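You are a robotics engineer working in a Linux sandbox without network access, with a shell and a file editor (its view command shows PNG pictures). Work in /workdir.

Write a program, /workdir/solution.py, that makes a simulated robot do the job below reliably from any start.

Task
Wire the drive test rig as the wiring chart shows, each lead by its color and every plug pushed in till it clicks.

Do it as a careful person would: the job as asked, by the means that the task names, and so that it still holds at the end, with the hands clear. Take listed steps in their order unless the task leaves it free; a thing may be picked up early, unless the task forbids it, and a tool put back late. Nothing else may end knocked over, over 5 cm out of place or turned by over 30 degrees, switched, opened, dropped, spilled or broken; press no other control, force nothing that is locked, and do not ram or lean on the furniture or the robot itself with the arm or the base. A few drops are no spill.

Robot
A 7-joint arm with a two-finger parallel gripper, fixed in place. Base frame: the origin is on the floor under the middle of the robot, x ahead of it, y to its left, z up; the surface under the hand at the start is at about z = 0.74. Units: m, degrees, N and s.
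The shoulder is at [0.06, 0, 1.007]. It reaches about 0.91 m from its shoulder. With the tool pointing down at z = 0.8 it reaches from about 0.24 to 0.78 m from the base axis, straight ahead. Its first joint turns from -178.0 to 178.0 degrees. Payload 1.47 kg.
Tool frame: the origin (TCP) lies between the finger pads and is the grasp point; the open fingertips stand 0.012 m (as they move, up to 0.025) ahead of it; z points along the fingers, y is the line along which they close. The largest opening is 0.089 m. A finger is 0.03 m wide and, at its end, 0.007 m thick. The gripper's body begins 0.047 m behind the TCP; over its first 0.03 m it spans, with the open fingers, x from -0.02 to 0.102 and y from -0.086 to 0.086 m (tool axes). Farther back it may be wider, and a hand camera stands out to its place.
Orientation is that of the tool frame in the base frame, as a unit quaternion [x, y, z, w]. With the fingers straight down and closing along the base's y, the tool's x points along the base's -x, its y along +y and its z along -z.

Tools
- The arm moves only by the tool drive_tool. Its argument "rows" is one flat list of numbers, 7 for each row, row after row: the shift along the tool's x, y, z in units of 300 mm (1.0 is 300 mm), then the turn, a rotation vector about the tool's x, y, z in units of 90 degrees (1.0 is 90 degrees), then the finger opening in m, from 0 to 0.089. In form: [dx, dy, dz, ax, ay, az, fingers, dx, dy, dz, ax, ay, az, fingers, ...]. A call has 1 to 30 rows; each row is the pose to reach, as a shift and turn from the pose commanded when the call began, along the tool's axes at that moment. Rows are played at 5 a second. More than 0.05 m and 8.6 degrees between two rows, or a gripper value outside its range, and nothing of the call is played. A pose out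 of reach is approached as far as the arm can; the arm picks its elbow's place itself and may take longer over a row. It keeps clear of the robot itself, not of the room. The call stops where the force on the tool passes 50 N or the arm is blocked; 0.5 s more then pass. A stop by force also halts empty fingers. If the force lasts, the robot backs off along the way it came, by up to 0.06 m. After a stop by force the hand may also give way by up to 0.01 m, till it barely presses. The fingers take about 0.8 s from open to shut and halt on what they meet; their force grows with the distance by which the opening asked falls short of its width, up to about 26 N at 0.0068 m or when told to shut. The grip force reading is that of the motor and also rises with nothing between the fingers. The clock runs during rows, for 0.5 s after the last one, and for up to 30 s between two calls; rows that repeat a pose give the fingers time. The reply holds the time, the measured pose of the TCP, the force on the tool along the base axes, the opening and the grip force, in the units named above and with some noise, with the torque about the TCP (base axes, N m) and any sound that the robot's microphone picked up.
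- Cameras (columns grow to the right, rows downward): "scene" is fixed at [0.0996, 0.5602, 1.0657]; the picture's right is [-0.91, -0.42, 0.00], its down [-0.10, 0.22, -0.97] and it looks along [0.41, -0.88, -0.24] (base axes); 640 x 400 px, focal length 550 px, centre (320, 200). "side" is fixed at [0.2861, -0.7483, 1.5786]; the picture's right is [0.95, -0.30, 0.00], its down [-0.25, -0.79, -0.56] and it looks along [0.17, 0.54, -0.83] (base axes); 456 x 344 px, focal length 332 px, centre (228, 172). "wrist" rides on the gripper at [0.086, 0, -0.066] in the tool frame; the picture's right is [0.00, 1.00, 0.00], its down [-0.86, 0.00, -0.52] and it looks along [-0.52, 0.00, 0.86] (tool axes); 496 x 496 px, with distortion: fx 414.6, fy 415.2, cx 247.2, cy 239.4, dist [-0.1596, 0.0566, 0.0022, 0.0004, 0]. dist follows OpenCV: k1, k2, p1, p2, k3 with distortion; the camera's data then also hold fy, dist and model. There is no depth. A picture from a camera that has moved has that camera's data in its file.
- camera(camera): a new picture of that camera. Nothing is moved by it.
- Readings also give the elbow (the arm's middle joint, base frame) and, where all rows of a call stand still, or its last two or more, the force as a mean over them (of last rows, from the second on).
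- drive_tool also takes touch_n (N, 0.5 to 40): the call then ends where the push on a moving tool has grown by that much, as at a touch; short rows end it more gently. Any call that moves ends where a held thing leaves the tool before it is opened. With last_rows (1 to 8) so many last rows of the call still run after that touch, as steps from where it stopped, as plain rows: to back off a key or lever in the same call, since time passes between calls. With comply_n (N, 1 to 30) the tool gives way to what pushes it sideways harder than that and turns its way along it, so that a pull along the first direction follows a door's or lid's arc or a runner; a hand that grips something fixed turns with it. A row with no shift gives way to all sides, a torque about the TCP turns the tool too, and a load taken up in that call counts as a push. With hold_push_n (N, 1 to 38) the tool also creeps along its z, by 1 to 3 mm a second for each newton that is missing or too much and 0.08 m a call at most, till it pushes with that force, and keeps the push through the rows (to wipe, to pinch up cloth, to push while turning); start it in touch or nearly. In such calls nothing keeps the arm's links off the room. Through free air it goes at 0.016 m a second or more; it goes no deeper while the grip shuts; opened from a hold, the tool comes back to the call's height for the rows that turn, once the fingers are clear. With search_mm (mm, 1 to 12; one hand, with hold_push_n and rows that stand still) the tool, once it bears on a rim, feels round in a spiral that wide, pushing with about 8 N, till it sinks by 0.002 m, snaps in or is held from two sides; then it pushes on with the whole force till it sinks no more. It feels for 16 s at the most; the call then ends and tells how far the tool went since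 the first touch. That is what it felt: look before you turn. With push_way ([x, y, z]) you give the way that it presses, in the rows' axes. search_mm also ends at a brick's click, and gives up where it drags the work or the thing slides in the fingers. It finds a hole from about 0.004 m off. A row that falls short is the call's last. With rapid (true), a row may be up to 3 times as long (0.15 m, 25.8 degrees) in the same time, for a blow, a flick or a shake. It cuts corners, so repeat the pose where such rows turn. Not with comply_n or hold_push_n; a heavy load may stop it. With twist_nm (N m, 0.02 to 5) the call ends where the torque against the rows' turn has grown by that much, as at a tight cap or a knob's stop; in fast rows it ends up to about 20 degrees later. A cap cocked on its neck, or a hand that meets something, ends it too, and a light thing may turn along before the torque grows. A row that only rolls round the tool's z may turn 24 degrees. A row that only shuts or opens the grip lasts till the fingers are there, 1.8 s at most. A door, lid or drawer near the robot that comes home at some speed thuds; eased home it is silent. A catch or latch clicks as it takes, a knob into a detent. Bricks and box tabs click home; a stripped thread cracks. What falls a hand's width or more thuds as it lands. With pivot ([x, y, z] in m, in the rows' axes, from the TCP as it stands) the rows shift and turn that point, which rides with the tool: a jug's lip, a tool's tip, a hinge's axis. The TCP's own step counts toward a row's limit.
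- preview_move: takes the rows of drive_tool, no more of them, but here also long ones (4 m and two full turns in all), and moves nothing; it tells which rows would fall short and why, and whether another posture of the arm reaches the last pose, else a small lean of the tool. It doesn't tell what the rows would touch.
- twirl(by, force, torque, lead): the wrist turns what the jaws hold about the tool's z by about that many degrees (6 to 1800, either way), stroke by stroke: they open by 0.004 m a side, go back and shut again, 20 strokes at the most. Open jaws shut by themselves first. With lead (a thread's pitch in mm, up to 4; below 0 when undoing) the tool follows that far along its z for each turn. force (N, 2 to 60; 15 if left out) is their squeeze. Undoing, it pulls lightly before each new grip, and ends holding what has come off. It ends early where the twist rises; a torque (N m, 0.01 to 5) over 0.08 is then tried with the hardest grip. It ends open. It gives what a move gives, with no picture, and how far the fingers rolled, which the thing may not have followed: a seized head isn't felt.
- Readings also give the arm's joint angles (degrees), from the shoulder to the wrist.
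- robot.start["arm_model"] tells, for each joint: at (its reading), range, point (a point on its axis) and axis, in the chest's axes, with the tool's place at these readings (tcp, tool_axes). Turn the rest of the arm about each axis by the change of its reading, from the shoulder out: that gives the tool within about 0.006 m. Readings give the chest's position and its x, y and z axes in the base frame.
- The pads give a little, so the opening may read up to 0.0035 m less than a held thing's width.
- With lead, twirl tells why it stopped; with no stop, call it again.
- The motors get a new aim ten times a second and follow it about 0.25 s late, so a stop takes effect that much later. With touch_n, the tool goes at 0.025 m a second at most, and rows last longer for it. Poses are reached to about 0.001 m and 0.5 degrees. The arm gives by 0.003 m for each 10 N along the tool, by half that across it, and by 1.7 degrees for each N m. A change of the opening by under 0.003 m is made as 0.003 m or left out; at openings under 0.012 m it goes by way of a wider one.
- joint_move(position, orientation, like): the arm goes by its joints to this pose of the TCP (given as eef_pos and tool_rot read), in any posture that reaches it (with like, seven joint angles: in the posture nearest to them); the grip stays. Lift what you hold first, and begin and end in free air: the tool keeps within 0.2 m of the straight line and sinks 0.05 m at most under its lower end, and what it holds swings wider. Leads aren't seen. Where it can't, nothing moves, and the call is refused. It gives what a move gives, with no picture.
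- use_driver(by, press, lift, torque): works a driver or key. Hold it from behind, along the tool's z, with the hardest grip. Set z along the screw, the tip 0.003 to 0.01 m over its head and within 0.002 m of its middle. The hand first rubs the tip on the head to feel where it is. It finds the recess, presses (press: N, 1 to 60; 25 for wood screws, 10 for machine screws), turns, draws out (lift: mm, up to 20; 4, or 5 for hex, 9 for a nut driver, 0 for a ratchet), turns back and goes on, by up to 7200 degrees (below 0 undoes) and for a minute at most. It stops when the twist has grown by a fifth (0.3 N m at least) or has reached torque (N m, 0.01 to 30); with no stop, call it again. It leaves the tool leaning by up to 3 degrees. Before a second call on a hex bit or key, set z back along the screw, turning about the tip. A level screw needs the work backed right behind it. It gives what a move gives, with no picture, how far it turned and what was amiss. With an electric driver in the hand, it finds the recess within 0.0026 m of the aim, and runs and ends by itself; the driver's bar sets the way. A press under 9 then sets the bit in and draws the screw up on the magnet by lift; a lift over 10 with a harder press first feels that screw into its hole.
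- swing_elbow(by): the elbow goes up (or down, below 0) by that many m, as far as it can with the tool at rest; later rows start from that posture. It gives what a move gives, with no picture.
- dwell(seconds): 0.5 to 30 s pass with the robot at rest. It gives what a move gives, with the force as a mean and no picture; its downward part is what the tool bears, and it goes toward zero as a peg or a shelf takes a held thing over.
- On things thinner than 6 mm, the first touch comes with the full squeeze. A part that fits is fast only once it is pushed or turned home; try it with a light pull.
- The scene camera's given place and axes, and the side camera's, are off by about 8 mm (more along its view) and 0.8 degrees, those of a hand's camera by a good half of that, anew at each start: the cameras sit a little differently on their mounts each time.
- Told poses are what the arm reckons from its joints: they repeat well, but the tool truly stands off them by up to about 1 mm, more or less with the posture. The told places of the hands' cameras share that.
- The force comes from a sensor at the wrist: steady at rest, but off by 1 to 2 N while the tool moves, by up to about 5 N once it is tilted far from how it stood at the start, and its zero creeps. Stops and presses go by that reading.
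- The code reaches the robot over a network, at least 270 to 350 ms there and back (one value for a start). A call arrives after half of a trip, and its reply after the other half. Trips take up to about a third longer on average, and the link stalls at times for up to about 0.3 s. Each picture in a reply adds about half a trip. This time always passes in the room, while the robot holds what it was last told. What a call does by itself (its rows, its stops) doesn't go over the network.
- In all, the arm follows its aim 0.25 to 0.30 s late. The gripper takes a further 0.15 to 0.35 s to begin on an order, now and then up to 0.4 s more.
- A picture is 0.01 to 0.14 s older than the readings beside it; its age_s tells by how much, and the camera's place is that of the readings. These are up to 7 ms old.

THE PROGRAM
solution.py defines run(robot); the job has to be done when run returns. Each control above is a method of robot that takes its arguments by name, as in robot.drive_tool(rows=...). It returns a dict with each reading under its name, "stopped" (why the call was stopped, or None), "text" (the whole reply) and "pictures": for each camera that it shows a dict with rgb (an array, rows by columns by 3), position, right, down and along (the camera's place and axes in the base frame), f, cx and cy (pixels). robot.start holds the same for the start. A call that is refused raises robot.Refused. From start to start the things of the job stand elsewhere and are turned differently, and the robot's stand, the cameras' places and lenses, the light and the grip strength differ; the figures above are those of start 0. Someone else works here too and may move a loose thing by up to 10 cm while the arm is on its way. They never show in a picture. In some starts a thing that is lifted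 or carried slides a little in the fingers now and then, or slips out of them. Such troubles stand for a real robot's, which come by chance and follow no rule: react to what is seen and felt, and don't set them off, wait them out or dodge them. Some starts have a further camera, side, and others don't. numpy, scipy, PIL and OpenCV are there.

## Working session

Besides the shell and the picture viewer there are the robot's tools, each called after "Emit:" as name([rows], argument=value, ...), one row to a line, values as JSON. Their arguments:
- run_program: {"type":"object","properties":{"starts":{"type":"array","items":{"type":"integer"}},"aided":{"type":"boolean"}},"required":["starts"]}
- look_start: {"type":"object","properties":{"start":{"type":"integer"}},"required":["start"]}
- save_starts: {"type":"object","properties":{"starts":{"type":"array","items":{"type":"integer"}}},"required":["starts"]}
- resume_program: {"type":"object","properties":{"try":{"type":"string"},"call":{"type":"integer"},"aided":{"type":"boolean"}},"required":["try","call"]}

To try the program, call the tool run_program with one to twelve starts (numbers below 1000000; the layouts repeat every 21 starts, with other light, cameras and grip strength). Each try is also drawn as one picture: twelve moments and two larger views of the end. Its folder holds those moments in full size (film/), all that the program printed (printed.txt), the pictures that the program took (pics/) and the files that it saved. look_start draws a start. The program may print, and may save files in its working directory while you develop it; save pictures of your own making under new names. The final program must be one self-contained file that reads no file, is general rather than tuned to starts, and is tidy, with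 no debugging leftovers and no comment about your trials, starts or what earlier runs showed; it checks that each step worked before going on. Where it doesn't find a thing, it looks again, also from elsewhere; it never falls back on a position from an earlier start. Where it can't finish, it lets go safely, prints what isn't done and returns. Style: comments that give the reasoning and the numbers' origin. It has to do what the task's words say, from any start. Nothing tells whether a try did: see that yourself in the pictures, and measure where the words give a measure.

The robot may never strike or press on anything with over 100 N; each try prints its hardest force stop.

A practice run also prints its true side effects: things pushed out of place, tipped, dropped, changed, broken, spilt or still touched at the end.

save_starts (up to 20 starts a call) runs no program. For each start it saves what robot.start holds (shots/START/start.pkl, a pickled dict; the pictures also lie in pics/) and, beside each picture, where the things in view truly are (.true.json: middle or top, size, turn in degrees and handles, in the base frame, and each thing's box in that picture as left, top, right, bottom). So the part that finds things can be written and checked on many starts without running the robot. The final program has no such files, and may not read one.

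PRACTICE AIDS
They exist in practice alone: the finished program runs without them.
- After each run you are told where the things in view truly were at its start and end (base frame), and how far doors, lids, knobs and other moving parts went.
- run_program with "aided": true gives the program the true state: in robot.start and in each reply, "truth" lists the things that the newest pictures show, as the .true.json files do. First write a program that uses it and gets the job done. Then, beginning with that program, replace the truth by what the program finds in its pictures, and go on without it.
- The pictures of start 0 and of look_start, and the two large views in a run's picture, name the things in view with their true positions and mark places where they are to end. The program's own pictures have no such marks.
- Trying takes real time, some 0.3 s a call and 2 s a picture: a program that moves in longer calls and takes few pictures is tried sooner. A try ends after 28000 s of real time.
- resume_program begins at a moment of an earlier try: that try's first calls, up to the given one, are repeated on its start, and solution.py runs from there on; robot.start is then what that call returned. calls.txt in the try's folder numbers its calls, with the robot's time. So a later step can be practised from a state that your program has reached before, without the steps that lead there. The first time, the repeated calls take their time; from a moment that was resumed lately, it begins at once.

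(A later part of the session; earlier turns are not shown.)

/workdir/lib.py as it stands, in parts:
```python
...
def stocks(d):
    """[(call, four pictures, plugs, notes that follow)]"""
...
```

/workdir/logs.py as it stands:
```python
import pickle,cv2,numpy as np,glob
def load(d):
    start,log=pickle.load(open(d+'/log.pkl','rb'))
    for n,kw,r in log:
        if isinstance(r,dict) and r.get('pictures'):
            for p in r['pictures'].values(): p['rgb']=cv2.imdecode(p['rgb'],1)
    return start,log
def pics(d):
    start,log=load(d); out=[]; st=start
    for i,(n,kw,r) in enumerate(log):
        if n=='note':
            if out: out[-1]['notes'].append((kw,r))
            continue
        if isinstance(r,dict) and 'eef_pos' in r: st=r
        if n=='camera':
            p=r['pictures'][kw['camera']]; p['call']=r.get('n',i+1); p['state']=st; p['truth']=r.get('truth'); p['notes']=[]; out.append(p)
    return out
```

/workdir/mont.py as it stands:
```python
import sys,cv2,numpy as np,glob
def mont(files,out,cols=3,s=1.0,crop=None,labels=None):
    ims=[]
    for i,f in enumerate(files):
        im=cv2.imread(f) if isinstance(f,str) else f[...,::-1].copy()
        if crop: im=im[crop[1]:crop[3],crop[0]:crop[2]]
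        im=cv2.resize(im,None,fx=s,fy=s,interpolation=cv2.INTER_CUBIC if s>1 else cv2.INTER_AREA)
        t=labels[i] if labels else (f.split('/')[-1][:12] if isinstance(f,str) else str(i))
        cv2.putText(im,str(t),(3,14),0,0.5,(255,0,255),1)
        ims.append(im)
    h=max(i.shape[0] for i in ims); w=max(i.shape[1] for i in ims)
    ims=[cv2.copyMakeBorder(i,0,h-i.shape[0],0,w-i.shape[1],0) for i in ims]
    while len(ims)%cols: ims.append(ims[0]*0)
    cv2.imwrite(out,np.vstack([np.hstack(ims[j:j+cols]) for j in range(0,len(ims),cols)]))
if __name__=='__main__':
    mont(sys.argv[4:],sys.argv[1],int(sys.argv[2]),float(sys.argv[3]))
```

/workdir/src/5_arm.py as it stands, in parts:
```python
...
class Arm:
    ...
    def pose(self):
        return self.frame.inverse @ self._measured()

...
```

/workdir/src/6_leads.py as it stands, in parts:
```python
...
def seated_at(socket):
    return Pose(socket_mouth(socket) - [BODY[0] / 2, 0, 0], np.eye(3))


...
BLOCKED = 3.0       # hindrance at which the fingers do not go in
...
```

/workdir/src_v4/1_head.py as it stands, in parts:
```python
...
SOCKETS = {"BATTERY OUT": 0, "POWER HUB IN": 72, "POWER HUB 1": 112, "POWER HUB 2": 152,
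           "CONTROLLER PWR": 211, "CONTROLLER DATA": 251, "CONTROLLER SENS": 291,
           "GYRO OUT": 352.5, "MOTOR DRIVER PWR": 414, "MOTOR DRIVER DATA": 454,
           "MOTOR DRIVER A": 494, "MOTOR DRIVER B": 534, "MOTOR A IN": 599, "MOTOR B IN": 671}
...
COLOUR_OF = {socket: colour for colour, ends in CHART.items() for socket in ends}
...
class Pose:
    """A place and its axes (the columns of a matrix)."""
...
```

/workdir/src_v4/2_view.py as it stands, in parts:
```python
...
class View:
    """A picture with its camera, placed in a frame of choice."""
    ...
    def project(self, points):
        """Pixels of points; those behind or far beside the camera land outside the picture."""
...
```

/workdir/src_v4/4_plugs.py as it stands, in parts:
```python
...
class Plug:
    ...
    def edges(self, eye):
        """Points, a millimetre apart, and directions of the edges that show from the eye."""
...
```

View /workdir/runs/021_start27/film.png

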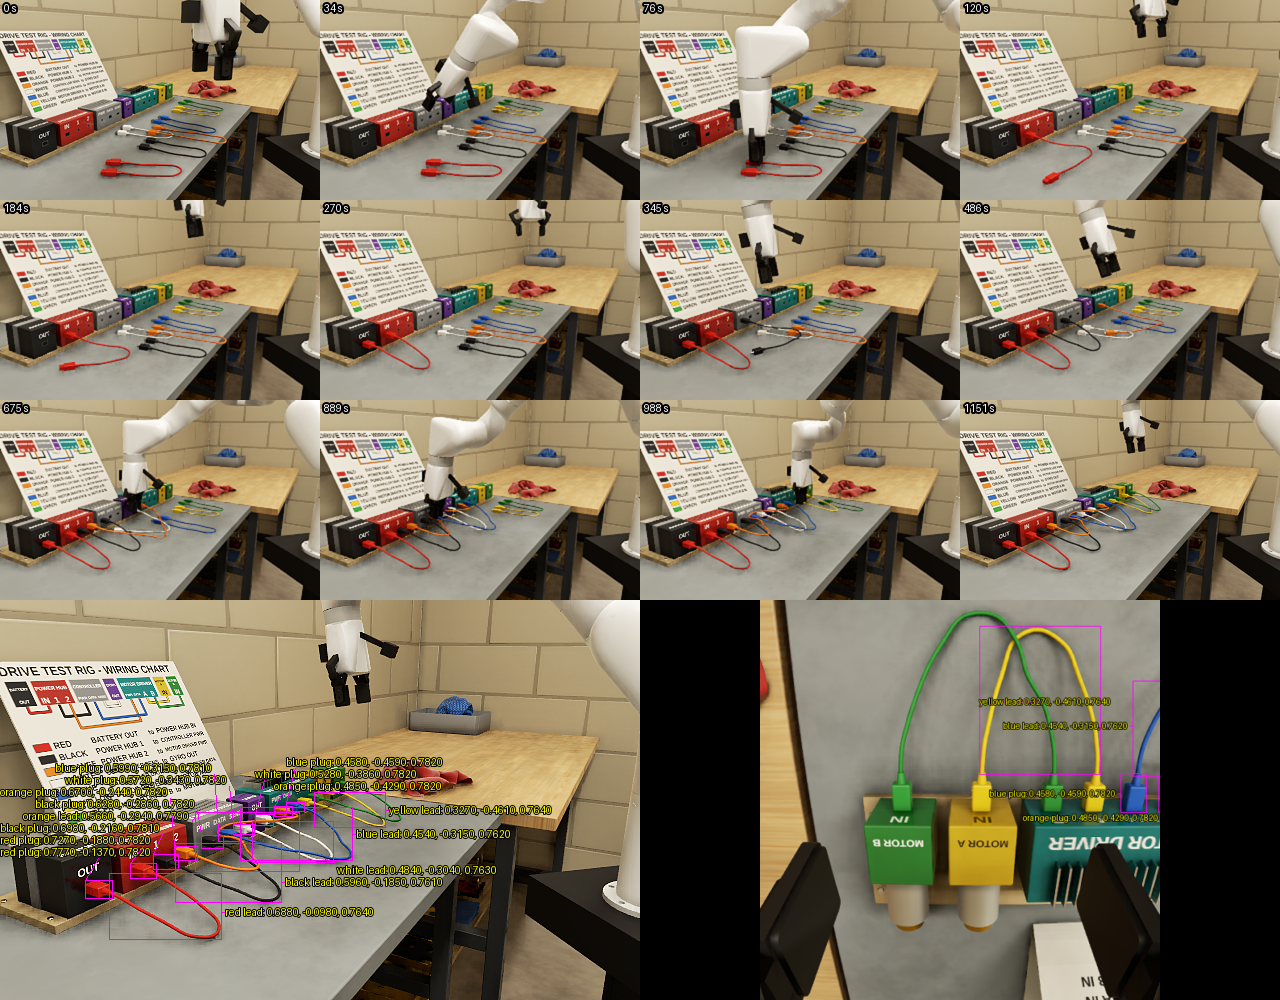

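```bash
cd /workdir && cat t_end.py t_seq.py; ls runs/021_start27 runs/021_start27/film
```

```text
# usage: t_end.py run start... : last survey of each
from lib import *
import sys
ims=[]
for s in sys.argv[2:]:
    d=glob.glob(f'runs/{sys.argv[1]}_start{s}')[0]; rig,me=calib(d); x=stocks(d)[-1]
    im=mosaic(x['pics'],rig,me,0.01)
    for p in x['plugs']:
        if not p.socket: poly(im,p.pose(box((-.013,.013),(-.0085,.0085),(0,))[[0,1,3,2,0]]),(255,0,255)); print(s,p.colour,(p.pose.at/MM).round(),round(p.pose.yaw))
    cv2.putText(im,f"{s} #{x['call']}",(3,340),0,0.6,(255,255,0),1); ims.append(im[20:360,40:900])
ims+=[0*ims[0]]*(len(ims)%2)
cv2.imwrite('v/a.png',np.vstack([np.hstack(ims[i:i+2]) for i in range(0,len(ims),2)])[...,::-1])
# usage: t_seq.py run:start:call_from:call_to:s_centre ...   (one row each)
from lib import *
import sys
rows=[];N=6
for a in sys.argv[1:]:
    run,s,c0,c1,sc=a.split(':'); d=f'runs/{run}_start{s}'; rig,me=calib(d); sc=int(sc)
    S=[x for x in stocks(d) if int(c0)<=x['call']<=int(c1)][:N]; row=[]
    for x in S:
        im=mosaic(x['pics'],rig,me,0.01)
        for p in x['plugs']:
            if not p.socket: poly(im,p.pose(box((-.013,.013),(-.0085,.0085),(0,))[[0,1,3,2,0]]),(255,0,255))
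        l=int(np.clip(130+sc-160,0,im.shape[1]-320)); im=im[20:340,l:l+320].copy()
        act=[(k,v) for k,v in x['notes'] if k.split()[0] in('connect','ASIDE','TUG')]
        cv2.putText(im,f"{s} #{x['call']} "+(' '.join([act[0][0][:3],act[0][1][0] if isinstance(act[0][1][0],str) else act[0][1][0].colour]) if act else ''),(3,312),0,0.45,(255,255,0),1)
        row.append(im)
    rows.append(row)
W=max(map(len,rows))
cv2.imwrite('v/a.png',np.vstack([np.hstack(r+[0*r[0]]*(W-len(r))) for r in rows])[...,::-1])
runs/021_start27:
calls.txt
film
film.png
log.pkl
log.txt
loud.txt
pics
printed.txt
solution.py

runs/021_start27/film:
00_0s.png
01_34s.png
02_76s.png
03_120s.png
04_184s.png
05_270s.png
06_345s.png
07_486s.png
08_675s.png
09_889s.png
10_988s.png
11_1151s.png
```

```bash
cd /workdir && show(){ awk -v a="$2" -v b="$3" '/^ +#[0-9]+ /{n=substr($1,2)+0} n>=a && n<=b' runs/$1/log.txt | grep -v 'previ\|^costs\|^stock\|camer' | sed 's/q=\[[^]]*\]//; s/  */ /g' | cut -c1-${4:-170}; }; declare -f show > show.sh; show 021_start27 420 456
```

```text
order [yellow, green, blue]
connect CONTROLLER DATA blue<[ -93.9 -365.8 6.5] y40.0 p0.0 r0.0>0.60
swings {1: 30.390, -1: 92.735} -1 True
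 #421 drive t=820.8 p=[0.6424, 0.0008, 1.047] F=[-1.47, 0.09, -0.08] gap=0.0887 
 #422 joint t=827.6 p=[0.4243, -0.3246, 0.9406] F=[-1.0, 0.1, -0.1] gap=0.0887 
 #424 drive t=830.5 p=[0.4411, -0.3362, 0.8251] F=[-0.8, 0.0, 0.1] gap=0.0265 
take blue<[ -92.6 -365.1 6.8] y38.3 p-1.1 r0.5>0.62 0.43059948 [ 0.0014 -0.0003 0.0003 0.5011 1.0496 -1.7416] [10, 0.002] 1.014 1.471 [-23.56 -18.57 0. ]
 #426 drive t=832.5 p=[0.4156, -0.3318, 0.8089] F=[-0.6, 0.2, 0.8] gap=0.0265 
 #427 drive t=837.4 p=[0.4531, -0.337, 0.7695] F=[-1.3, 0.5, 0.3] gap=0.0265 
 #428 drive t=839.2 p=[0.453, -0.337, 0.7695] F=[-1.09, 0.14, 0.29] gap=0.0167 
DRAW blue 28.136 [-23.56 -18.57 0. ]
 #429 drive t=841.5 p=[0.4251, -0.3328, 0.7737] F=[-0.4, -0.2, 0.3] gap=0.0167 
 #430 drive t=851.4 p=[0.5577, -0.2715, 0.805] F=[-1.1, -0.1, 0.4] gap=0.0173 
 #431 drive t=852.6 p=[0.5578, -0.2712, 0.8051] F=[-0.82, -0.28, 0.52] gap=0.0173 
held blue<[ -62.7 -251.2 39.9] y-0.2 p0.1 r0.2>0.00 0.39780936 [ 0. 0. -0.0025 -0. -0.1731 0. ] <[ -73.5 -251.3 65. ] y-0.2 p-9.6 r0.4> <[-6.8 -0.1 24.1] y-0.0 p9.8 r0.2>
SLID blue [-0.0007 0. -0.0025 -0. -1.5103 0. ]
 #433 drive t=855.5 p=[0.5814, -0.2939, 0.8078] F=[-1.31, -0.03, -0.27] gap=0.0173 
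push -18.100 [18.31 -0.36 0.16] [-0. -0. -0.] None
 #434 drive t=857.2 p=[0.5831, -0.2957, 0.8079] F=[-1.08, 0.1, 0.02] gap=0.0173 
push -15.600 [15.84 -0.29 0.06] [-0.07 -0.25 -0.29] None
 #435 drive t=858.8 p=[0.5849, -0.2975, 0.8077] F=[-2.37, 1.05, 0.06] gap=0.0173 
push -13.100 [13.29 -0.29 0.26] [ 1.51 -0.01 -0.33] None
 #436 drive t=860.5 p=[0.5851, -0.2976, 0.8078] F=[-8.39, 5.94, 2.83] gap=0.0173 
push -10.600 [13.08 -0.36 0.16] [ 9.23 0.78 -3.1 ] None
 #437 drive t=862.1 p=[0.5853, -0.2977, 0.8079] F=[-11.64, 8.38, 3.6] gap=0.0173 
push -8.100 [12.87 -0.43 0.06] [13.25 1.36 -3.87] None
 #438 drive t=863.7 p=[0.5846, -0.2975, 0.8085] F=[-3.4, 1.9, -1.4] gap=0.0173 
BLOCKED CONTROLLER DATA 0 [-13.65 -0.01 0.49] 0.017
 #439 drive t=866.2 p=[0.5705, -0.2838, 0.81] F=[-0.9, 0.1, -0.2] gap=0.0173 
 #440 drive t=868.0 p=[0.5589, -0.2718, 0.8083] F=[-0.5, 0.0, -0.2] gap=0.0173 
held blue<[ -61.9 -250.7 41.1] y-0.0 p-5.2 r-0.1>0.00 0.4195438 [ 0.001 0.0003 -0.0017 0. 5.2153 0. ] <[ -72.3 -250.9 68.2] y-0.1 p-8.3 r0.1> <[-5.7 -0.1 26.4] y-0.0 p8.2
SLID blue [ 0.0003 0. -0.0017 0. 3.6515 0. ]
 #442 drive t=870.7 p=[0.5802, -0.2931, 0.8088] F=[-1.43, -0.07, -0.15] gap=0.0173 
 #443 drive t=888.5 p=[0.5906, -0.3029, 0.8101] F=[-6.51, 5.01, 0.42] gap=0.0167 {'the tool went since the first touch': [0.0047, -0.0041, 0.0006]}
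FELT CONTROLLER DATA 4 [ 1.69 -0.17 -0.4 ] <[ -27.9 -250.5 70. ] y0.3 p-9.0 r-1.5>
push -3.500 [ 3.47 -0.69 -1.49] [ 7.18 -0. -0.57] None
 #444 drive t=890.2 p=[0.5892, -0.3033, 0.8099] F=[-7.74, 12.33, -3.24] gap=0.0173 
push -1.000 [ 4.18 0.58 -1.29] [13.23 -4.31 3.09] None
 #445 drive t=891.9 p=[0.5897, -0.3037, 0.81] F=[-12.82, 14.81, -0.72] gap=0.0173 
push 1.500 [ 3.54 0.51 -1.39] [18.58 -2.47 0.57] None
 #446 drive t=893.5 p=[0.591, -0.305, 0.8101] F=[-14.03, 16.31, -0.19] gap=0.0173 
push 4.000 [ 1.7 0.51 -1.49] [20.49 -2.67 0.04] None
 #447 drive t=895.2 p=[0.5914, -0.3055, 0.8098] F=[-17.7, 18.68, 1.13] gap=0.0173 
push 6.500 [ 1.07 0.59 -1.19] [24.76 -1.76 -1.28] None
 #448 drive t=896.8 p=[0.5935, -0.3073, 0.8094] F=[-18.36, 18.28, -0.41] gap=0.0173 {'heard': 'snap'}
push 9.000 [-1.69 0.37 -0.79] [24.95 -1.01 0.26] snap
 #449 drive t=898.9 p=[0.5931, -0.3068, 0.809] F=[-2.1, 4.8, -8.0] gap=0.0173 
 #450 drive t=900.7 p=[0.5931, -0.3066, 0.8093] F=[-1.2, 0.92, -0.24] gap=0.0258 
 #451 drive t=902.5 p=[0.5881, -0.3077, 0.8321] F=[-0.9, 0.0, 0.1] gap=0.0258 
 #453 drive t=906.0 p=[0.6284, -0.0449, 1.0506] F=[-0.8, 0.2, -0.4] gap=0.0887 
 #456 drive t=909.1 p=[0.475, -0.1833, 1.0453] F=[-1.3, -0.6, -0.2] gap=0.0887 
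```

```bash
cd /workdir && cat lib.py; cat > t_insp.py <<'E'
# usage: t_insp.py run:start:socket ... close-up of the final inspection
from lib import *
import sys
ims=[]
for a in sys.argv[1:]:
    run,s,sock=a.split(':'); d=f'runs/{run}_start{s}'
    st,log=load(d); x=stocks(d)[-1]
    ps=[e[2] for e in log if e[0]=='camera'][-5:]
    stock=[e for e in log if e[0]=='note' and e[1]=='stock'][-1][2]
    rig=Pose(*stock[2][1:]); me=stock[3]
    best=None
    for r in ps:
        p=dict(r['pictures']['wrist']); p['rgb']=cv2.imdecode(p['rgb'],1)
        v=View(p,rig,me); c=v.project(seated_at(sock).at)
        if best is None or abs(c[0]-247)<best[0]: best=(abs(c[0]-247),v,c)
    _,v,c=best; k=3
    im=cv2.resize(v.rgb,None,fx=k,fy=k,interpolation=cv2.INTER_CUBIC)
    for name in SOCKETS:
        pl=Plug(COLOUR_OF[name],seated_at(name)); pts,_=pl.edges(v.pose.at)
        for q in v.project(pl.pose(pts)): cv2.circle(im,tuple(int(t) for t in (q+.5)*k),1,(255,0,255),-1)
    x0,y0=[int(t) for t in c*k]; im=cv2.copyMakeBorder(im,400,400,400,400,0)[y0+200:y0+600,x0+150:x0+650].copy()
    cv2.putText(im,a,(3,20),0,0.6,(255,255,0),1); ims.append(im)
ims+=[0*ims[0]]*(-len(ims)%3)
cv2.imwrite('v/a.png',np.vstack([np.hstack(ims[i:i+3]) for i in range(0,len(ims),3)])[...,::-1])
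E
python t_insp.py "021:27:CONTROLLER DATA" "021:34:CONTROLLER DATA" "021:40:CONTROLLER DATA"
```

```text
import numpy as np,re,pickle,json,glob
for f in ('1_head','2_view','3_rig','4_plugs','5_arm','6_leads','7_job'):
    exec(compile(open(f'/workdir/src/{f}.py').read(),f'/workdir/src/{f}.py','exec'))
from logs import load,pics
from mont import mont
np.set_printoptions(precision=3,suppress=True,linewidth=170)
def cal008(s):
    t=open(f'runs/008_start{s}/printed.txt').read()
    l=[x for x in t.split('\n') if x.startswith('fine')][0]
    n=[float(x) for x in re.findall(r'-?\d+\.?\d*(?:e-?\d+)?',l)]
    return Pose(np.array(n[:3]),turn(n[3])),np.array(n[4:10])
def tool_of(state,rig):
    return rig.inverse @ Pose(np.array(state['eef_pos'],float),Rotation.from_quat(state['tool_rot']).as_matrix())
def sight_of(p,rig,me):
    return Sight(View(p,rig,me),tool_of(p['state'],rig),p['state']['finger_gap'])
PAL=dict(red=(255,0,0),orange=(255,140,0),yellow=(255,255,0),green=(0,200,0),blue=(0,0,255),white=(255,255,255),black=(0,0,0))
def classes(s):
    im=s.bench[...,None]*np.array([128,128,128.]); tot=s.bench.copy()
    for c,v in s.shares.items(): im+=v[...,None]*np.array(PAL[c]); tot+=v
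    im+=np.clip(1-tot,0,1)[...,None]*np.array([120,0,120])
    return np.clip(im,0,255).astype(np.uint8)
def draw(im,view,plug,k=1,col=(0,255,255)):
    for sh in plug.shapes()[:3]:
        h=cv2.convexHull(((view.project(sh)+0.5)*k-0.5).astype(np.float32))
        cv2.polylines(im,[np.rint(h*16).astype(np.int32)],True,col,1,cv2.LINE_AA,4)
    u=view.project(plug.pose.at)*k
    cv2.putText(im,'%.2f'%plug.match,(int(u[0])+8,int(u[1])),0,0.45,(255,0,255),1)
def true_plugs(truth,rig):
    out=[]
    for t in truth or []:
        if t['name'].endswith('plug'):
            c=t['name'].split()[0]; yaw=t['yaw']+90-rig.yaw
            out.append((c,rig.inverse(t['centre'])+turn(yaw)@[{'blue':-1.5,'black':0,'orange':0}.get(c,0.5)*MM,0,0],yaw))
    return out
def unplain(x):
    if isinstance(x,tuple) and x and x[0]=='Pose': return Pose(x[1],x[2])
    if isinstance(x,tuple) and x and x[0]=='Plug': return Plug(x[1],unplain(x[2]),*x[3:])
    if isinstance(x,list): return [unplain(v) for v in x]
    if isinstance(x,dict): return {k:unplain(v) for k,v in x.items()}
    return x
def notes(d,key):
    return [unplain(r) for n,k,r in load(d)[1] if n=='note' and k==key]
_cal={}
def calib(d):
    if d not in _cal: _cal[d]=notes(d,'calibrated')[-1][:2]
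    return _cal[d]
def mosaic(P,rig,me,z=0.006):
    pts=grid(np.arange(0.05,-0.38,-MM),np.arange(0.13,-0.8,-MM),z)
    best=np.full(pts.shape[:2],9.); im=np.zeros(pts.shape[:2]+(3,),np.uint8)
    for p in P:
        s=sight_of(p,rig,me); v=s.view
        d=np.linalg.norm(pts-v.pose.at,axis=-1)+5*(v.sample(s.unhidden,pts)<0.99)+20*~v.shows(pts)
        k=d<best; im[k]=v.sample(v.rgb,pts)[k]; best[k]=d[k]
    for x in (0,100,200,300): cv2.line(im,(0,50+x),(12,50+x),(255,0,255))
    for n,s in SOCKETS.items(): cv2.circle(im,(int(130+s),50),4,PAL[COLOUR_OF[n]],-1)
    return im
def px(p): 
    p=np.asarray(p)/MM; return np.stack([130-p[...,1],50-p[...,0]],-1)
def poly(im,pts,col=(255,0,255),w=1):
    cv2.polylines(im,[np.rint(px(pts)*16).astype(np.int32)],False,col,w,cv2.LINE_AA,4)
def layout(s):
    d=glob.glob(f'runs/01[01]_start{s}')[0]
    P=pics(d); rig,me=calib(d)
    return P,rig,me,[sight_of(p,rig,me) for p in P[-4:]]
def note(*a): print(*a) if VERBOSE else None
VERBOSE=False
def layout_plugs(s):
    import os
    P,rig,me,sights=layout(s); f=f'v/plugs{s}.pkl'
    if not os.path.exists(f):
        out=[]
        for c in CHART:
            found=[]
            for plug in sorted((p for sg in sights for p in find_plugs(sg,c)),key=lambda p:-p.match):
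                if all(np.linalg.norm(plug.pose.at-o.pose.at)>14*MM for o in found): found.append(plug)
            out+=[(c,p.pose.at,p.pose.axes,p.match,trace(sights,p)) for p in found[:2]]
        pickle.dump(out,open(f,'wb'))
    return P,rig,me,sights,[Plug(c,Pose(a,x),m,None,t) for c,a,x,m,t in pickle.load(open(f,'rb'))]
def stocks(d):
    """[(call, four pictures, plugs, notes that follow)]"""
    start,log=load(d); out=[]; st=start; P=[]; n=0
    for name,kw,r in log:
        if name=='note':
            if kw=='stock': out.append(dict(call=n,pics=P[-(r[1] if len(r)>1 else 4):],plugs=unplain(r)[0],notes=[],cal=unplain(r)[2:4] or calib(d)))
            elif out: out[-1]['notes'].append((kw,unplain(r)))
            continue
        if isinstance(r,dict):
            n=r['n']
            if 'eef_pos' in r: st=r
            if name=='camera':
                p=r['pictures'][kw['camera']]; p['call']=n; p['state']=st; P.append(p)
    return outTraceback (most recent call last):
  File "/workdir/t_insp.py", line 13, in <module>
    p=dict(r['pictures']['wrist']); p['rgb']=cv2.imdecode(p['rgb'],1)
                                             ~~~~~~~~~~~~^^^^^^^^^^^^
cv2.error: OpenCV(4.12.0) /io/opencv/modules/imgcodecs/src/loadsave.cpp:1268: error: (-215:Assertion failed) buf.checkVector(1, CV_8U) > 0 in function 'imdecode_'
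```

```bash
cd /workdir && sed -i "s/; p\['rgb'\]=cv2.imdecode(p\['rgb'\],1)//" t_insp.py && python t_insp.py "021:27:CONTROLLER DATA" "021:34:CONTROLLER DATA" "021:40:CONTROLLER DATA"
```

```text
(no output)
```

View /workdir/v/a.png

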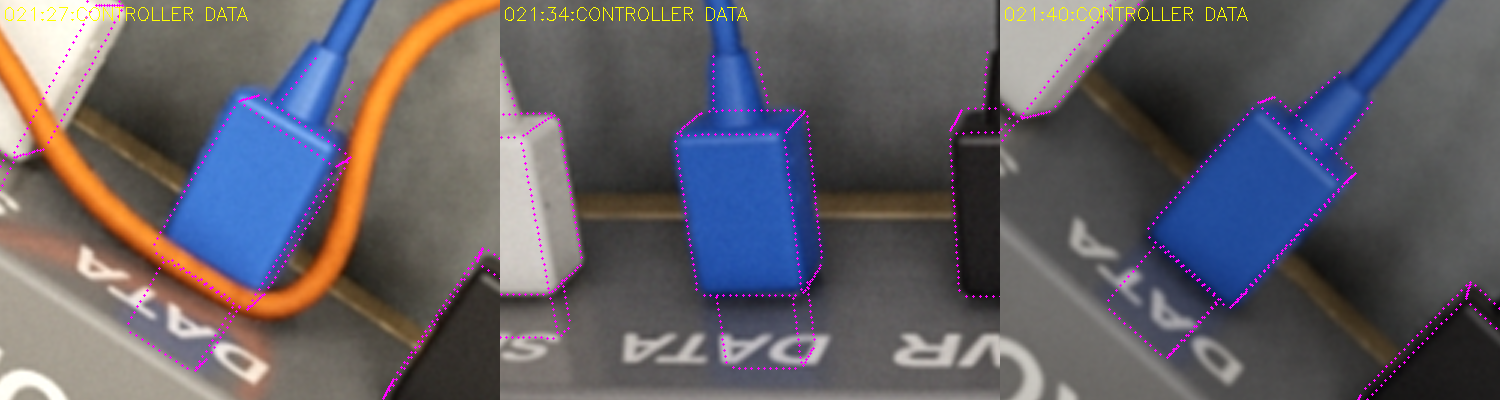

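```bash
cd /workdir && cat > t_calls.py <<'E'
# usage: t_calls.py run:start:call,call,... : raw wrist pictures
from lib import *
import sys
ims=[]
for a in sys.argv[1:]:
    run,s,cs=a.split(':'); d=f'runs/{run}_start{s}'; st,log=load(d)
    cams={e[2]['n']:e[2] for e in log if e[0]=='camera'}
    for c in map(int,cs.split(',')):
        n=min(cams,key=lambda n:abs(n-c)); im=cams[n]['pictures']['wrist']['rgb'].copy()
        cv2.putText(im,f'{s} #{n}',(3,20),0,0.6,(255,255,0),1); ims.append(im)
W=3 if len(ims)>4 or len(ims)==3 else 2
ims+=[0*ims[0]]*(-len(ims)%W)
cv2.imwrite('v/a.png',np.vstack([np.hstack(ims[i:i+W]) for i in range(0,len(ims),W)])[...,::-1])
E
python t_calls.py 021:27:425,432,441 && cp v/a.png v/b.png && python t_seq.py 021:27:330:500:300
```

```text
(no output)
```

View /workdir/v/a.png

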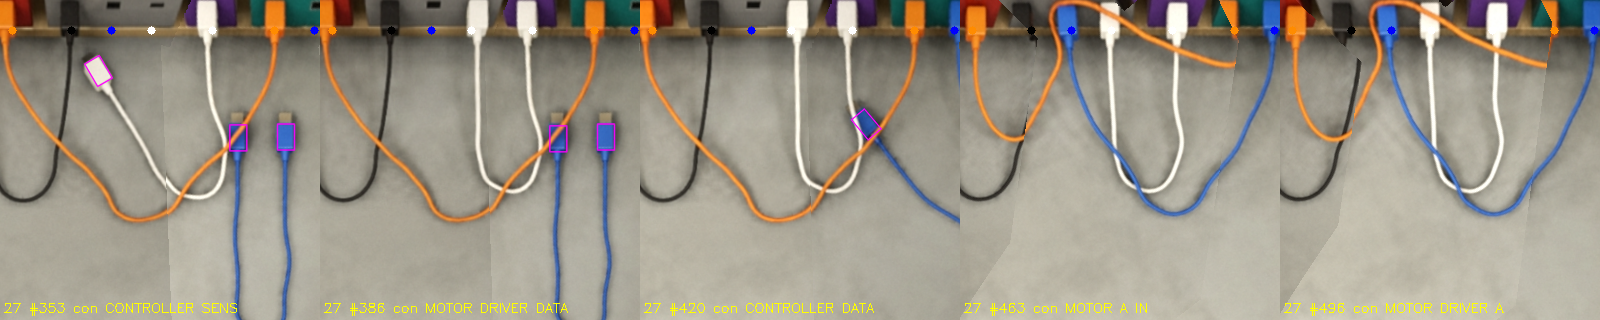

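View /workdir/v/b.png

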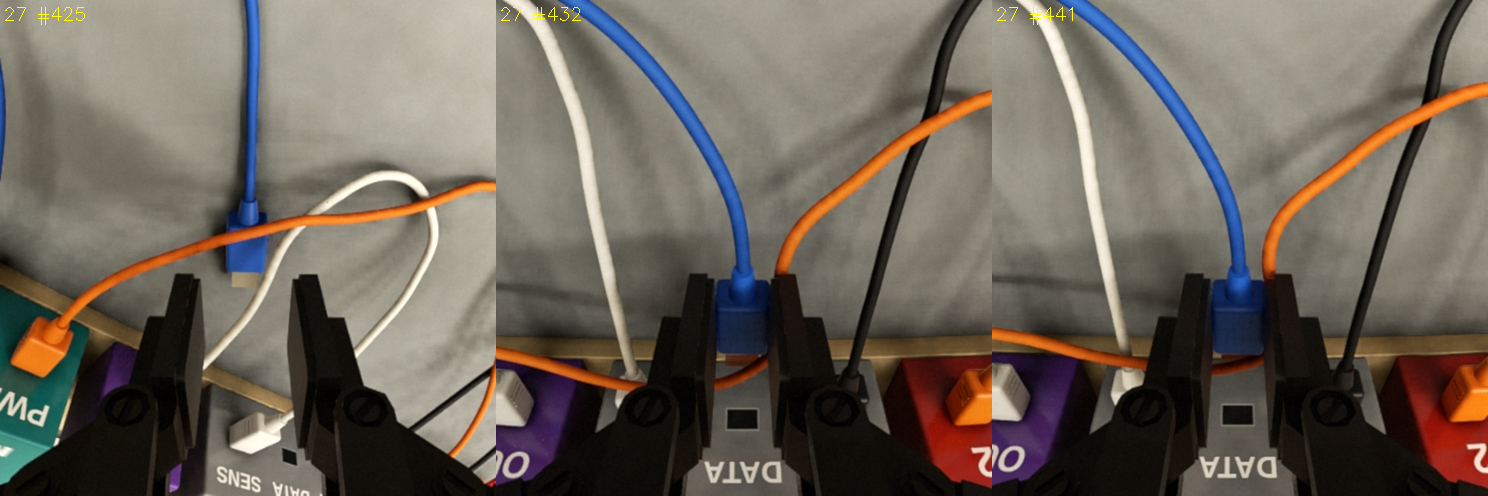

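```bash
cd /workdir && . ./show.sh; show 021_start21 594 612; echo; show 021_start24 400 415; echo; show 021_start29 528 560 | grep -v '^push'; echo; show 021_start34 364 374; python t_seq.py 021:21:200:340:250 021:21:560:640:600 021:29:480:600:560
```

```text
 #596 drive t=1175.5 p=[0.3636, 0.0787, 1.0464] F=[-1.0, -1.5, -1.8] gap=0.0884 
order [green]
connect MOTOR DRIVER B green<[-142.2 -556. 6.5] y10.0 p0.0 r0.0>0.69
swings {1: 4.169, -1: inf} 1 True
 #599 drive t=1183.7 p=[0.4008, -0.4548, 0.8246] F=[-0.5, -1.1, -1.9] gap=0.0256 
take green<[-142. -554.5 6.9] y13.0 p-2.7 r-0.3>0.72 0.4245981 [ 0.0004 0.0015 0.0004 -0.3283 2.6796 2.9774] [10, 0.005] 0.832 1.502 [-29.23 -6.74 0. ]
 #601 drive t=1185.7 p=[0.3709, -0.4624, 0.8127] F=[-0.8, -1.3, -1.8] gap=0.0256 
 #602 drive t=1190.6 p=[0.407, -0.4542, 0.7727] F=[-0.8, -1.2, -1.5] gap=0.0256 
 #603 drive t=1192.2 p=[0.4069, -0.4542, 0.7727] F=[-0.66, -1.32, -1.61] gap=0.0 
TROUBLE the fingers shut to 0.0 mm, not on the plug's sides
 #604 drive t=1193.7 p=[0.407, -0.4542, 0.7728] F=[-0.68, -1.18, -1.56] gap=0.026 
 #605 drive t=1202.9 p=[0.3948, -0.4563, 0.9801] F=[-0.8, -1.2, -1.8] gap=0.026 
 #607 drive t=1206.3 p=[0.3019, -0.5572, 1.0331] F=[-0.8, -1.3, -2.0] gap=0.0888 
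 #610 drive t=1209.6 p=[0.3547, -0.3373, 1.0464] F=[-0.7, -2.0, -1.4] gap=0.0888 

 #400 drive t=746.9 p=[0.3648, -0.1291, 1.0472] F=[1.1, -0.1, -0.3] gap=0.0888 
order [yellow, green]
pair [0.75 0.81]
connect MOTOR DRIVER A yellow<[-137.4 -496.3 6.5] y-10.0 p-0.0 r0.0>0.87
swings {1: 20.242, -1: 7.045} -1 True
 #403 drive t=755.2 p=[0.4157, 0.0081, 0.8258] F=[1.0, 0.0, -0.5] gap=0.0264 
take yellow<[-137.7 -496.3 6.7] y-5.1 p-0.5 r0.8>0.89 0.53162146 [-0.0003 -0.0001 0.0002 0.8037 0.5669 4.8914] [0, 0.002] 0.000 0.000 [0. 0. 0.]
 #405 drive t=757.5 p=[0.4145, 0.0073, 0.7829] F=[0.9, 0.0, -0.3] gap=0.0264 
 #406 drive t=759.2 p=[0.4147, 0.0068, 0.7677] F=[0.9, 0.0, -0.3] gap=0.0264 
 #407 drive t=760.7 p=[0.4145, 0.0073, 0.7675] F=[0.95, -0.02, -0.5] gap=0.0168 
 #408 drive t=762.7 p=[0.4142, 0.0076, 0.7674] F=[0.9, -0.2, -0.6] gap=0.0168 stopped in row 1: the force on the tool changed by as much as was asked; the commanded pos 
TROUBLE the way was blocked
 #409 drive t=768.0 p=[0.4137, 0.0081, 0.7796] F=[1.0, -0.3, -0.7] gap=0.0168 
 #410 drive t=769.5 p=[0.4139, 0.0081, 0.7681] F=[1.2, 0.2, -0.8] gap=0.0168 
 #411 drive t=771.0 p=[0.4138, 0.0079, 0.7679] F=[1.05, 0.11, -0.69] gap=0.0259 
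 #412 drive t=780.4 p=[0.4107, 0.0085, 0.9802] F=[0.9, 0.1, -0.6] gap=0.0259 
 #414 drive t=784.1 p=[0.3649, -0.1277, 1.0479] F=[1.0, -0.1, -0.9] gap=0.0888 

 #528 drive t=1024.6 p=[0.4333, 0.4625, 1.0457] F=[1.6, 0.3, -0.1] gap=0.0887 
order [green]
connect MOTOR DRIVER B green<[ -20.4 -519.7 6.5] y20.0 p0.0 r0.0>0.82
swings {1: 15.675, -1: 13.113} 1 False
 #530 drive t=1028.8 p=[0.4336, 0.4623, 1.0459] F=[0.88, 0.66, 0.11] gap=0.0887 
 #531 joint t=1036.0 p=[0.4799, -0.0393, 0.9399] F=[1.0, 0.5, 0.3] gap=0.0887 
 #533 drive t=1039.7 p=[0.5432, -0.0333, 0.8255] F=[0.9, 0.0, -0.4] gap=0.0264 
take green<[ -29.9 -522.8 6.9] y28.3 p0.9 r-1.9>0.62 0.3332913 [-0.01 0.0004 0.0004 -1.8284 -0.9915 8.3518] [30, 0.002] 1.000 1.000 [0. 0. 0.]
 #535 drive t=1041.8 p=[0.5438, -0.0398, 0.8116] F=[0.8, 0.3, 0.3] gap=0.0264 
 #536 drive t=1045.1 p=[0.5645, -0.0271, 0.7716] F=[0.5, 0.3, -0.1] gap=0.0264 
 #537 drive t=1046.5 p=[0.5643, -0.0269, 0.7718] F=[0.41, 0.3, -0.11] gap=0.0168 
 #538 drive t=1051.9 p=[0.5104, -0.0301, 0.8073] F=[0.7, 0.4, 0.1] gap=0.0168 
 #539 drive t=1053.2 p=[0.5101, -0.0301, 0.8073] F=[0.87, 0.5, -0.12] gap=0.0168 
held green<[ -77.7 -533.8 45.3] y0.1 p1.8 r0.1>0.00 0.5476392 [ 0.0047 -0.0002 0.0027 0. -1.7821 0. ] <[ -99.6 -533.6 67.3] y0.1 p-30.0 r-0.0> <[-2.6 0. 29.9] y0.0 p30.0 
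SLID green [ 0.004 -0. 0.0027 0. -0.0821 0. ]
 #541 drive t=1056.7 p=[0.5612, -0.0302, 0.8044] F=[0.32, 0.36, -0.35] gap=0.0168 
 #542 drive t=1058.4 p=[0.5615, -0.0297, 0.8041] F=[-5.4, 0.04, 0.19] gap=0.0168 
 #543 drive t=1060.1 p=[0.5618, -0.0295, 0.8036] F=[-10.09, -0.05, 1.55] gap=0.0168 
 #544 drive t=1061.8 p=[0.562, -0.0292, 0.8034] F=[-13.98, -0.25, 1.78] gap=0.0168 
 #545 drive t=1063.6 p=[0.5623, -0.0296, 0.8053] F=[-4.7, 0.1, 1.4] gap=0.0168 
BLOCKED MOTOR DRIVER B 0 [-13.25 0.99 0.66] 0.017
 #546 drive t=1065.7 p=[0.5477, -0.0296, 0.8057] F=[0.7, 0.6, -0.1] gap=0.0168 
 #547 drive t=1068.5 p=[0.5056, -0.0297, 0.8053] F=[1.1, 0.2, 0.0] gap=0.0168 
held green<[ -82.7 -532.8 44. ] y0.2 p7.0 r0.0>0.00 0.5201483 [ 0.0001 0.0004 0.0007 0. -6.9489 0. ] <[-104. -533.3 65.2] y0.2 p-30.0 r-0.1> <[-7.4 0. 29.6] y0.0 p29.9 r-
SLID green [-0.0006 0. 0.0007 0. -5.2611 0. ]
 #549 drive t=1072.0 p=[0.5641, -0.0301, 0.8055] F=[0.43, 0.19, -0.32] gap=0.0168 
 #550 drive t=1079.9 p=[0.5871, -0.0312, 0.8094] F=[-5.59, 0.19, 1.49] gap=0.0168 stopped in row 10: it sank and bears again, or is held from two sides; the commanded pos
FELT MOTOR DRIVER B 4 [11.65 -0.74 0.95] <[ -22.5 -534.7 69.3] y0.2 p-20.1 r-0.4>
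 #551 drive t=1081.8 p=[0.5858, -0.0305, 0.8066] F=[-9.31, -0.1, 2.73] gap=0.0072 
 #552 drive t=1083.5 p=[0.5859, -0.0305, 0.8067] F=[-13.45, 0.1, 3.53] gap=0.0072 
 #553 drive t=1085.2 p=[0.586, -0.0305, 0.8068] F=[-21.29, -1.15, 6.98] gap=0.0072 
 #554 drive t=1086.8 p=[0.5861, -0.0305, 0.8069] F=[-25.15, -0.91, 6.86] gap=0.0072 
 #555 drive t=1089.1 p=[0.586, -0.0303, 0.8074] F=[-4.9, 0.3, -2.4] gap=0.0072 
BLOCKED MOTOR DRIVER B 4 [7.76 0.25 1.54] 0.007
 #556 drive t=1091.2 p=[0.5708, -0.0317, 0.8098] F=[0.5, 0.3, -0.3] gap=0.0072 
TROUBLE the plug did not go in
 #557 drive t=1092.7 p=[0.5711, -0.0318, 0.8098] F=[0.56, 0.34, -0.07] gap=0.0261 
 #558 drive t=1100.6 p=[0.5604, -0.0311, 0.9805] F=[0.1, 1.0, 0.2] gap=0.0261 
 #560 drive t=1104.6 p=[0.4138, -0.1292, 1.0473] F=[0.6, 0.5, 0.4] gap=0.0887 

 #365 drive t=716.7 p=[0.2051, -0.453, 1.0472] F=[-0.5, -0.6, -1.2] gap=0.0888 
order [orange, black, green]
connect MOTOR DRIVER PWR orange<[ -60. -241. 6.5] y-0.0 p0.0 r0.0>0.92
swings {1: 33.116, -1: 7.954} -1 True
 #368 drive t=729.1 p=[0.5583, -0.2602, 0.8237] F=[-0.5, -0.4, -1.1] gap=0.026 
take orange<[ -60.4 -240.7 6.6] y4.5 p0.9 r0.2>0.87 0.51042485 [-0.0004 0.0003 0.0001 0.2757 -0.8768 4.4779] [10, 0.002] 0.961 1.288 [-0.94 11.96 12.5 ]
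 #370 drive t=731.1 p=[0.5671, -0.2518, 0.8219] F=[-0.2, -0.7, -1.2] gap=0.026 
 #371 drive t=735.5 p=[0.5638, -0.2659, 0.7796] F=[-1.4, 0.6, -1.2] gap=0.026 stopped in row 18: the force on the tool changed by as much as was asked; the commanded po 
TROUBLE something lay in the fingers' way
 #372 drive t=736.6 p=[0.5643, -0.266, 0.7801] F=[-1.98, 0.69, -1.47] gap=0.026 
 #373 drive t=745.5 p=[0.556, -0.2581, 0.9803] F=[-0.8, -0.7, -1.0] gap=0.026 
```

View /workdir/v/a.png

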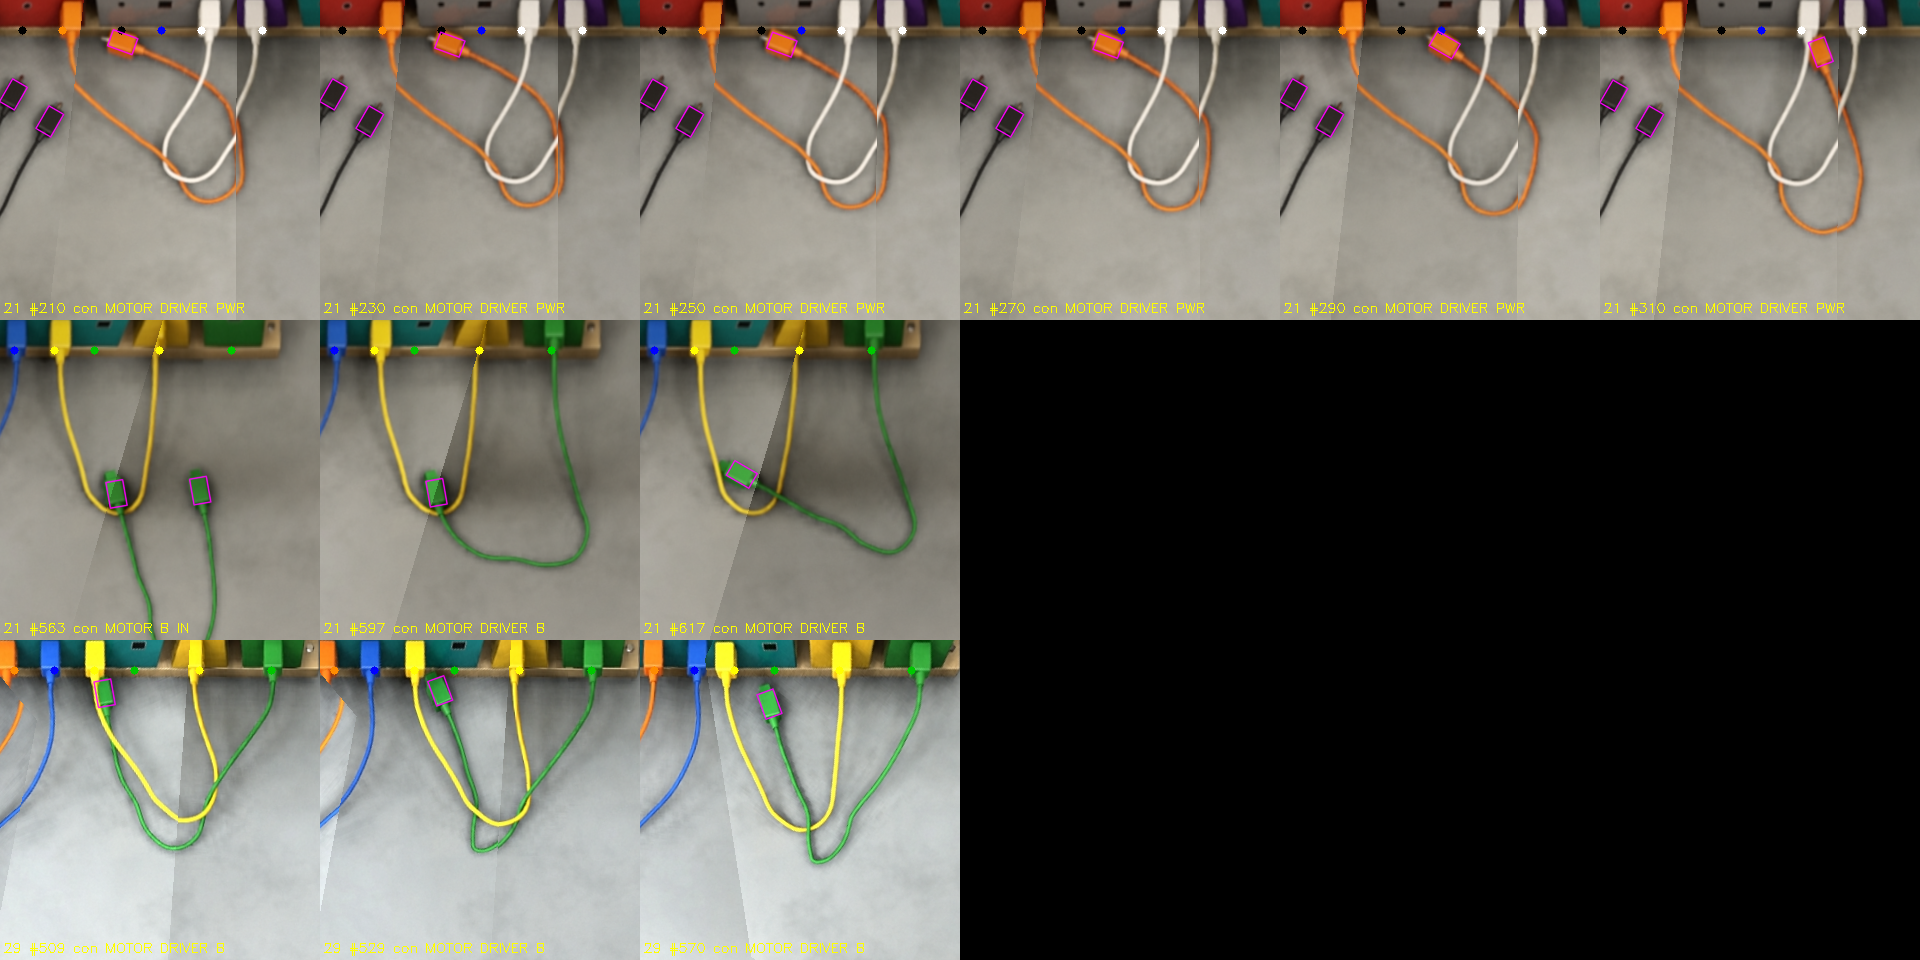

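```bash
cd /workdir && cat > t_take.py <<'E'
# usage: t_take.py RUN... : takes by cost and hold, with what followed
import sys,glob,re,collections
rows=[]
for d in sorted(sum([glob.glob(f'runs/{a}*') for a in sys.argv[1:]],[])):
    cur=None;n=0
    for l in open(d+'/log.txt'):
        m=re.match(r' +#(\d+)',l)
        if m: n=int(m[1])
        if l.startswith('take '):
            m=re.search(r'\] \[(\d+), ([\d.]+)\] ([\d.]+) ([\d.]+) \[(.*)\]',l)
            f=re.search(r'>([\d.]+) ([\d.]+) \[',l)
            cur=dict(d=d[5:8]+':'+d.split('start')[1],n=n,col=l.split()[1].split('<')[0],lean=int(m[1]),cl=float(m[2]),plan=float(m[3]),cost=float(m[4]),slide=[round(float(x)) for x in m[5].split()],ev=[],match=float(f[1]),fit=float(f[2])); rows.append(cur)
        elif l.startswith('stock'): cur=None
        elif cur and re.match(r'(SLID|BLOCKED|TROUBLE|HOOKED|TUG|DRAW|POP)',l): cur['ev'].append(l.split()[0]+('*' if 'BATTERY' in l else ''))
print(len(rows),'takes')
bad=lambda r:any(e in('BLOCKED','TROUBLE','HOOKED','POP') for e in r['ev'])
for key,f in (('lean',lambda r:(r['lean'],r['cl'])),('cost',lambda r:min(int(r['cost']/0.4)*0.4,2)),('slide',lambda r:'none' if not any(r['slide']) else 'side' if r['slide'][2] else 'along')):
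    c=collections.defaultdict(lambda:[0,0])
    for r in rows: c[f(r)][0]+=1; c[f(r)][1]+=bad(r)
    print(key,{(round(k,1) if isinstance(k,float) else k):tuple(v) for k,v in sorted(c.items())})
if '-v' in sys.argv:
  for r in rows:
    if any(r['slide']) or r['cost']>1 or bad(r): print(r['d'],r['n'],r['col'],r['lean'],r['cl'],'%.1f %.1f'%(r['plan'],r['cost']),r['slide'],'%.2f %.2f'%(r['match'],r['fit']),*r['ev'])
E
python t_take.py 017 021 -v
```

```text
282 takes
lean {(0, 0.002): (218, 8), (0, 0.005): (4, 0), (10, 0.002): (36, 7), (10, 0.005): (12, 3), (20, 0.002): (8, 3), (30, 0.002): (4, 2)}
cost {0.0: (241, 9), 0.4: (14, 3), 0.8: (9, 1), 1.2: (10, 7), 1.6: (2, 2), 2: (6, 1)}
slide {'along': (21, 6), 'none': (255, 15), 'side': (6, 2)}
017:21 82 red 0 0.002 0.9 1.0 [4, -15, 0] 0.86 0.51
017:21 205 white 10 0.005 0.5 1.4 [0, 0, 0] 0.72 0.43 BLOCKED BLOCKED BLOCKED TROUBLE
017:21 430 orange 10 0.002 0.7 0.5 [-12, -28, 0] 0.88 0.52
017:21 498 blue 10 0.002 0.9 1.0 [-14, -6, 0] 0.77 0.50
017:24 196 blue 10 0.002 0.2 0.1 [0, 0, 0] 0.85 0.46 BLOCKED BLOCKED
017:25 471 blue 0 0.002 0.9 1.0 [-27, -12, 0] 0.85 0.46
017:27 826 blue 0 0.002 0.0 0.0 [0, 0, 0] 0.90 0.48 BLOCKED BLOCKED BLOCKED TROUBLE
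017:27 955 orange 0 0.002 1.5 1.4 [-30, 0, 0] 0.73 0.48 TROUBLE
017:27 974 orange 10 0.005 1.4 1.4 [-15, 0, 0] 0.75 0.48 TROUBLE
017:27 996 orange 20 0.002 1.4 1.7 [-15, 0, 0] 0.71 0.49 BLOCKED BLOCKED BLOCKED TROUBLE
017:27 1086 blue 10 0.002 2.4 3.1 [9, 12, 0] 0.76 0.52 TUG
017:27 1109 blue 0 0.002 0.6 0.8 [11, 10, 0] 0.79 0.48
017:27 1145 white 0 0.002 0.4 0.0 [0, 0, 0] 0.81 0.33 TROUBLE
017:27 1165 white 10 0.002 0.8 0.6 [0, 0, 0] 0.81 0.32 TROUBLE
017:27 1185 white 0 0.002 1.0 0.0 [0, 0, 0] 0.82 0.33 TROUBLE
017:27 1205 white 20 0.002 1.1 0.7 [0, 0, 0] 0.78 0.34 TROUBLE
017:27 1239 white 30 0.002 1.7 1.8 [0, 0, 0] 0.70 0.34 TROUBLE
017:27 1259 white 10 0.002 1.3 0.3 [0, 0, 0] 0.83 0.35 TROUBLE
017:27 1299 orange 0 0.002 0.0 0.0 [0, 0, 0] 0.92 0.47 BLOCKED BLOCKED BLOCKED TROUBLE
017:27 1390 white 20 0.002 2.8 3.0 [-12, -8, 0] 0.49 0.52 BLOCKED BLOCKED
017:29 577 green 10 0.002 1.1 1.4 [-28, 39, 12] 0.68 0.48 POP
017:33 168 blue 0 0.002 0.0 0.0 [0, 0, 0] 0.95 0.37 BLOCKED BLOCKED BLOCKED TROUBLE
017:33 363 black 0 0.005 0.2 0.2 [10, -11, 0] 0.84 0.63
017:34 356 orange 10 0.002 1.0 1.2 [0, 12, 12] 0.92 0.51
017:37 117 blue 10 0.005 0.4 1.5 [0, 0, 0] 0.83 0.48
017:40 211 blue 10 0.002 0.1 0.1 [0, 0, 0] 0.87 0.45 BLOCKED BLOCKED BLOCKED TROUBLE
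017:40 311 white 20 0.002 1.0 2.7 [-24, -18, 0] 0.64 0.51 TUG
017:40 413 blue 10 0.005 2.3 2.4 [-8, -29, 0] 0.74 0.40
017:40 570 orange 0 0.002 0.6 0.4 [0, 0, 0] 0.97 0.49 TROUBLE
017:40 590 orange 10 0.002 1.0 1.3 [5, 11, 12] 0.92 0.48
017:40 725 green 0 0.002 0.7 0.7 [-15, -26, 0] 0.73 0.38
021:21 82 red 0 0.002 0.8 0.9 [7, -29, 0] 0.86 0.51
021:21 181 orange 10 0.005 0.6 0.5 [10, 11, 0] 0.93 0.51
021:21 333 orange 10 0.005 0.5 0.4 [-14, 5, 0] 0.90 0.50
021:21 467 blue 0 0.002 0.7 0.6 [-6, 11, 12] 0.76 0.48
021:21 600 green 10 0.005 0.8 1.5 [-29, -7, 0] 0.72 0.42 TROUBLE
021:24 404 yellow 0 0.002 0.0 0.0 [0, 0, 0] 0.89 0.53 TROUBLE
021:27 278 white 0 0.002 0.0 2.5 [0, 0, 0] 0.79 0.52 TUG
021:27 301 white 0 0.002 0.0 2.9 [0, 0, 0] 0.77 0.52 TUG
021:27 425 blue 10 0.002 1.0 1.5 [-24, -19, 0] 0.62 0.43 DRAW SLID BLOCKED SLID
021:29 534 green 30 0.002 1.0 1.0 [0, 0, 0] 0.62 0.33 SLID BLOCKED SLID BLOCKED TROUBLE
021:34 82 red 10 0.002 0.3 0.2 [2, -15, 0] 0.91 0.52 BLOCKED* BLOCKED* SLID
021:34 369 orange 10 0.002 1.0 1.3 [-1, 12, 12] 0.87 0.51 TROUBLE
021:34 388 orange 0 0.002 0.6 1.4 [-1, 12, 12] 0.90 0.51
021:40 504 green 10 0.005 0.7 0.7 [-15, -26, 0] 0.67 0.43 DRAW
```

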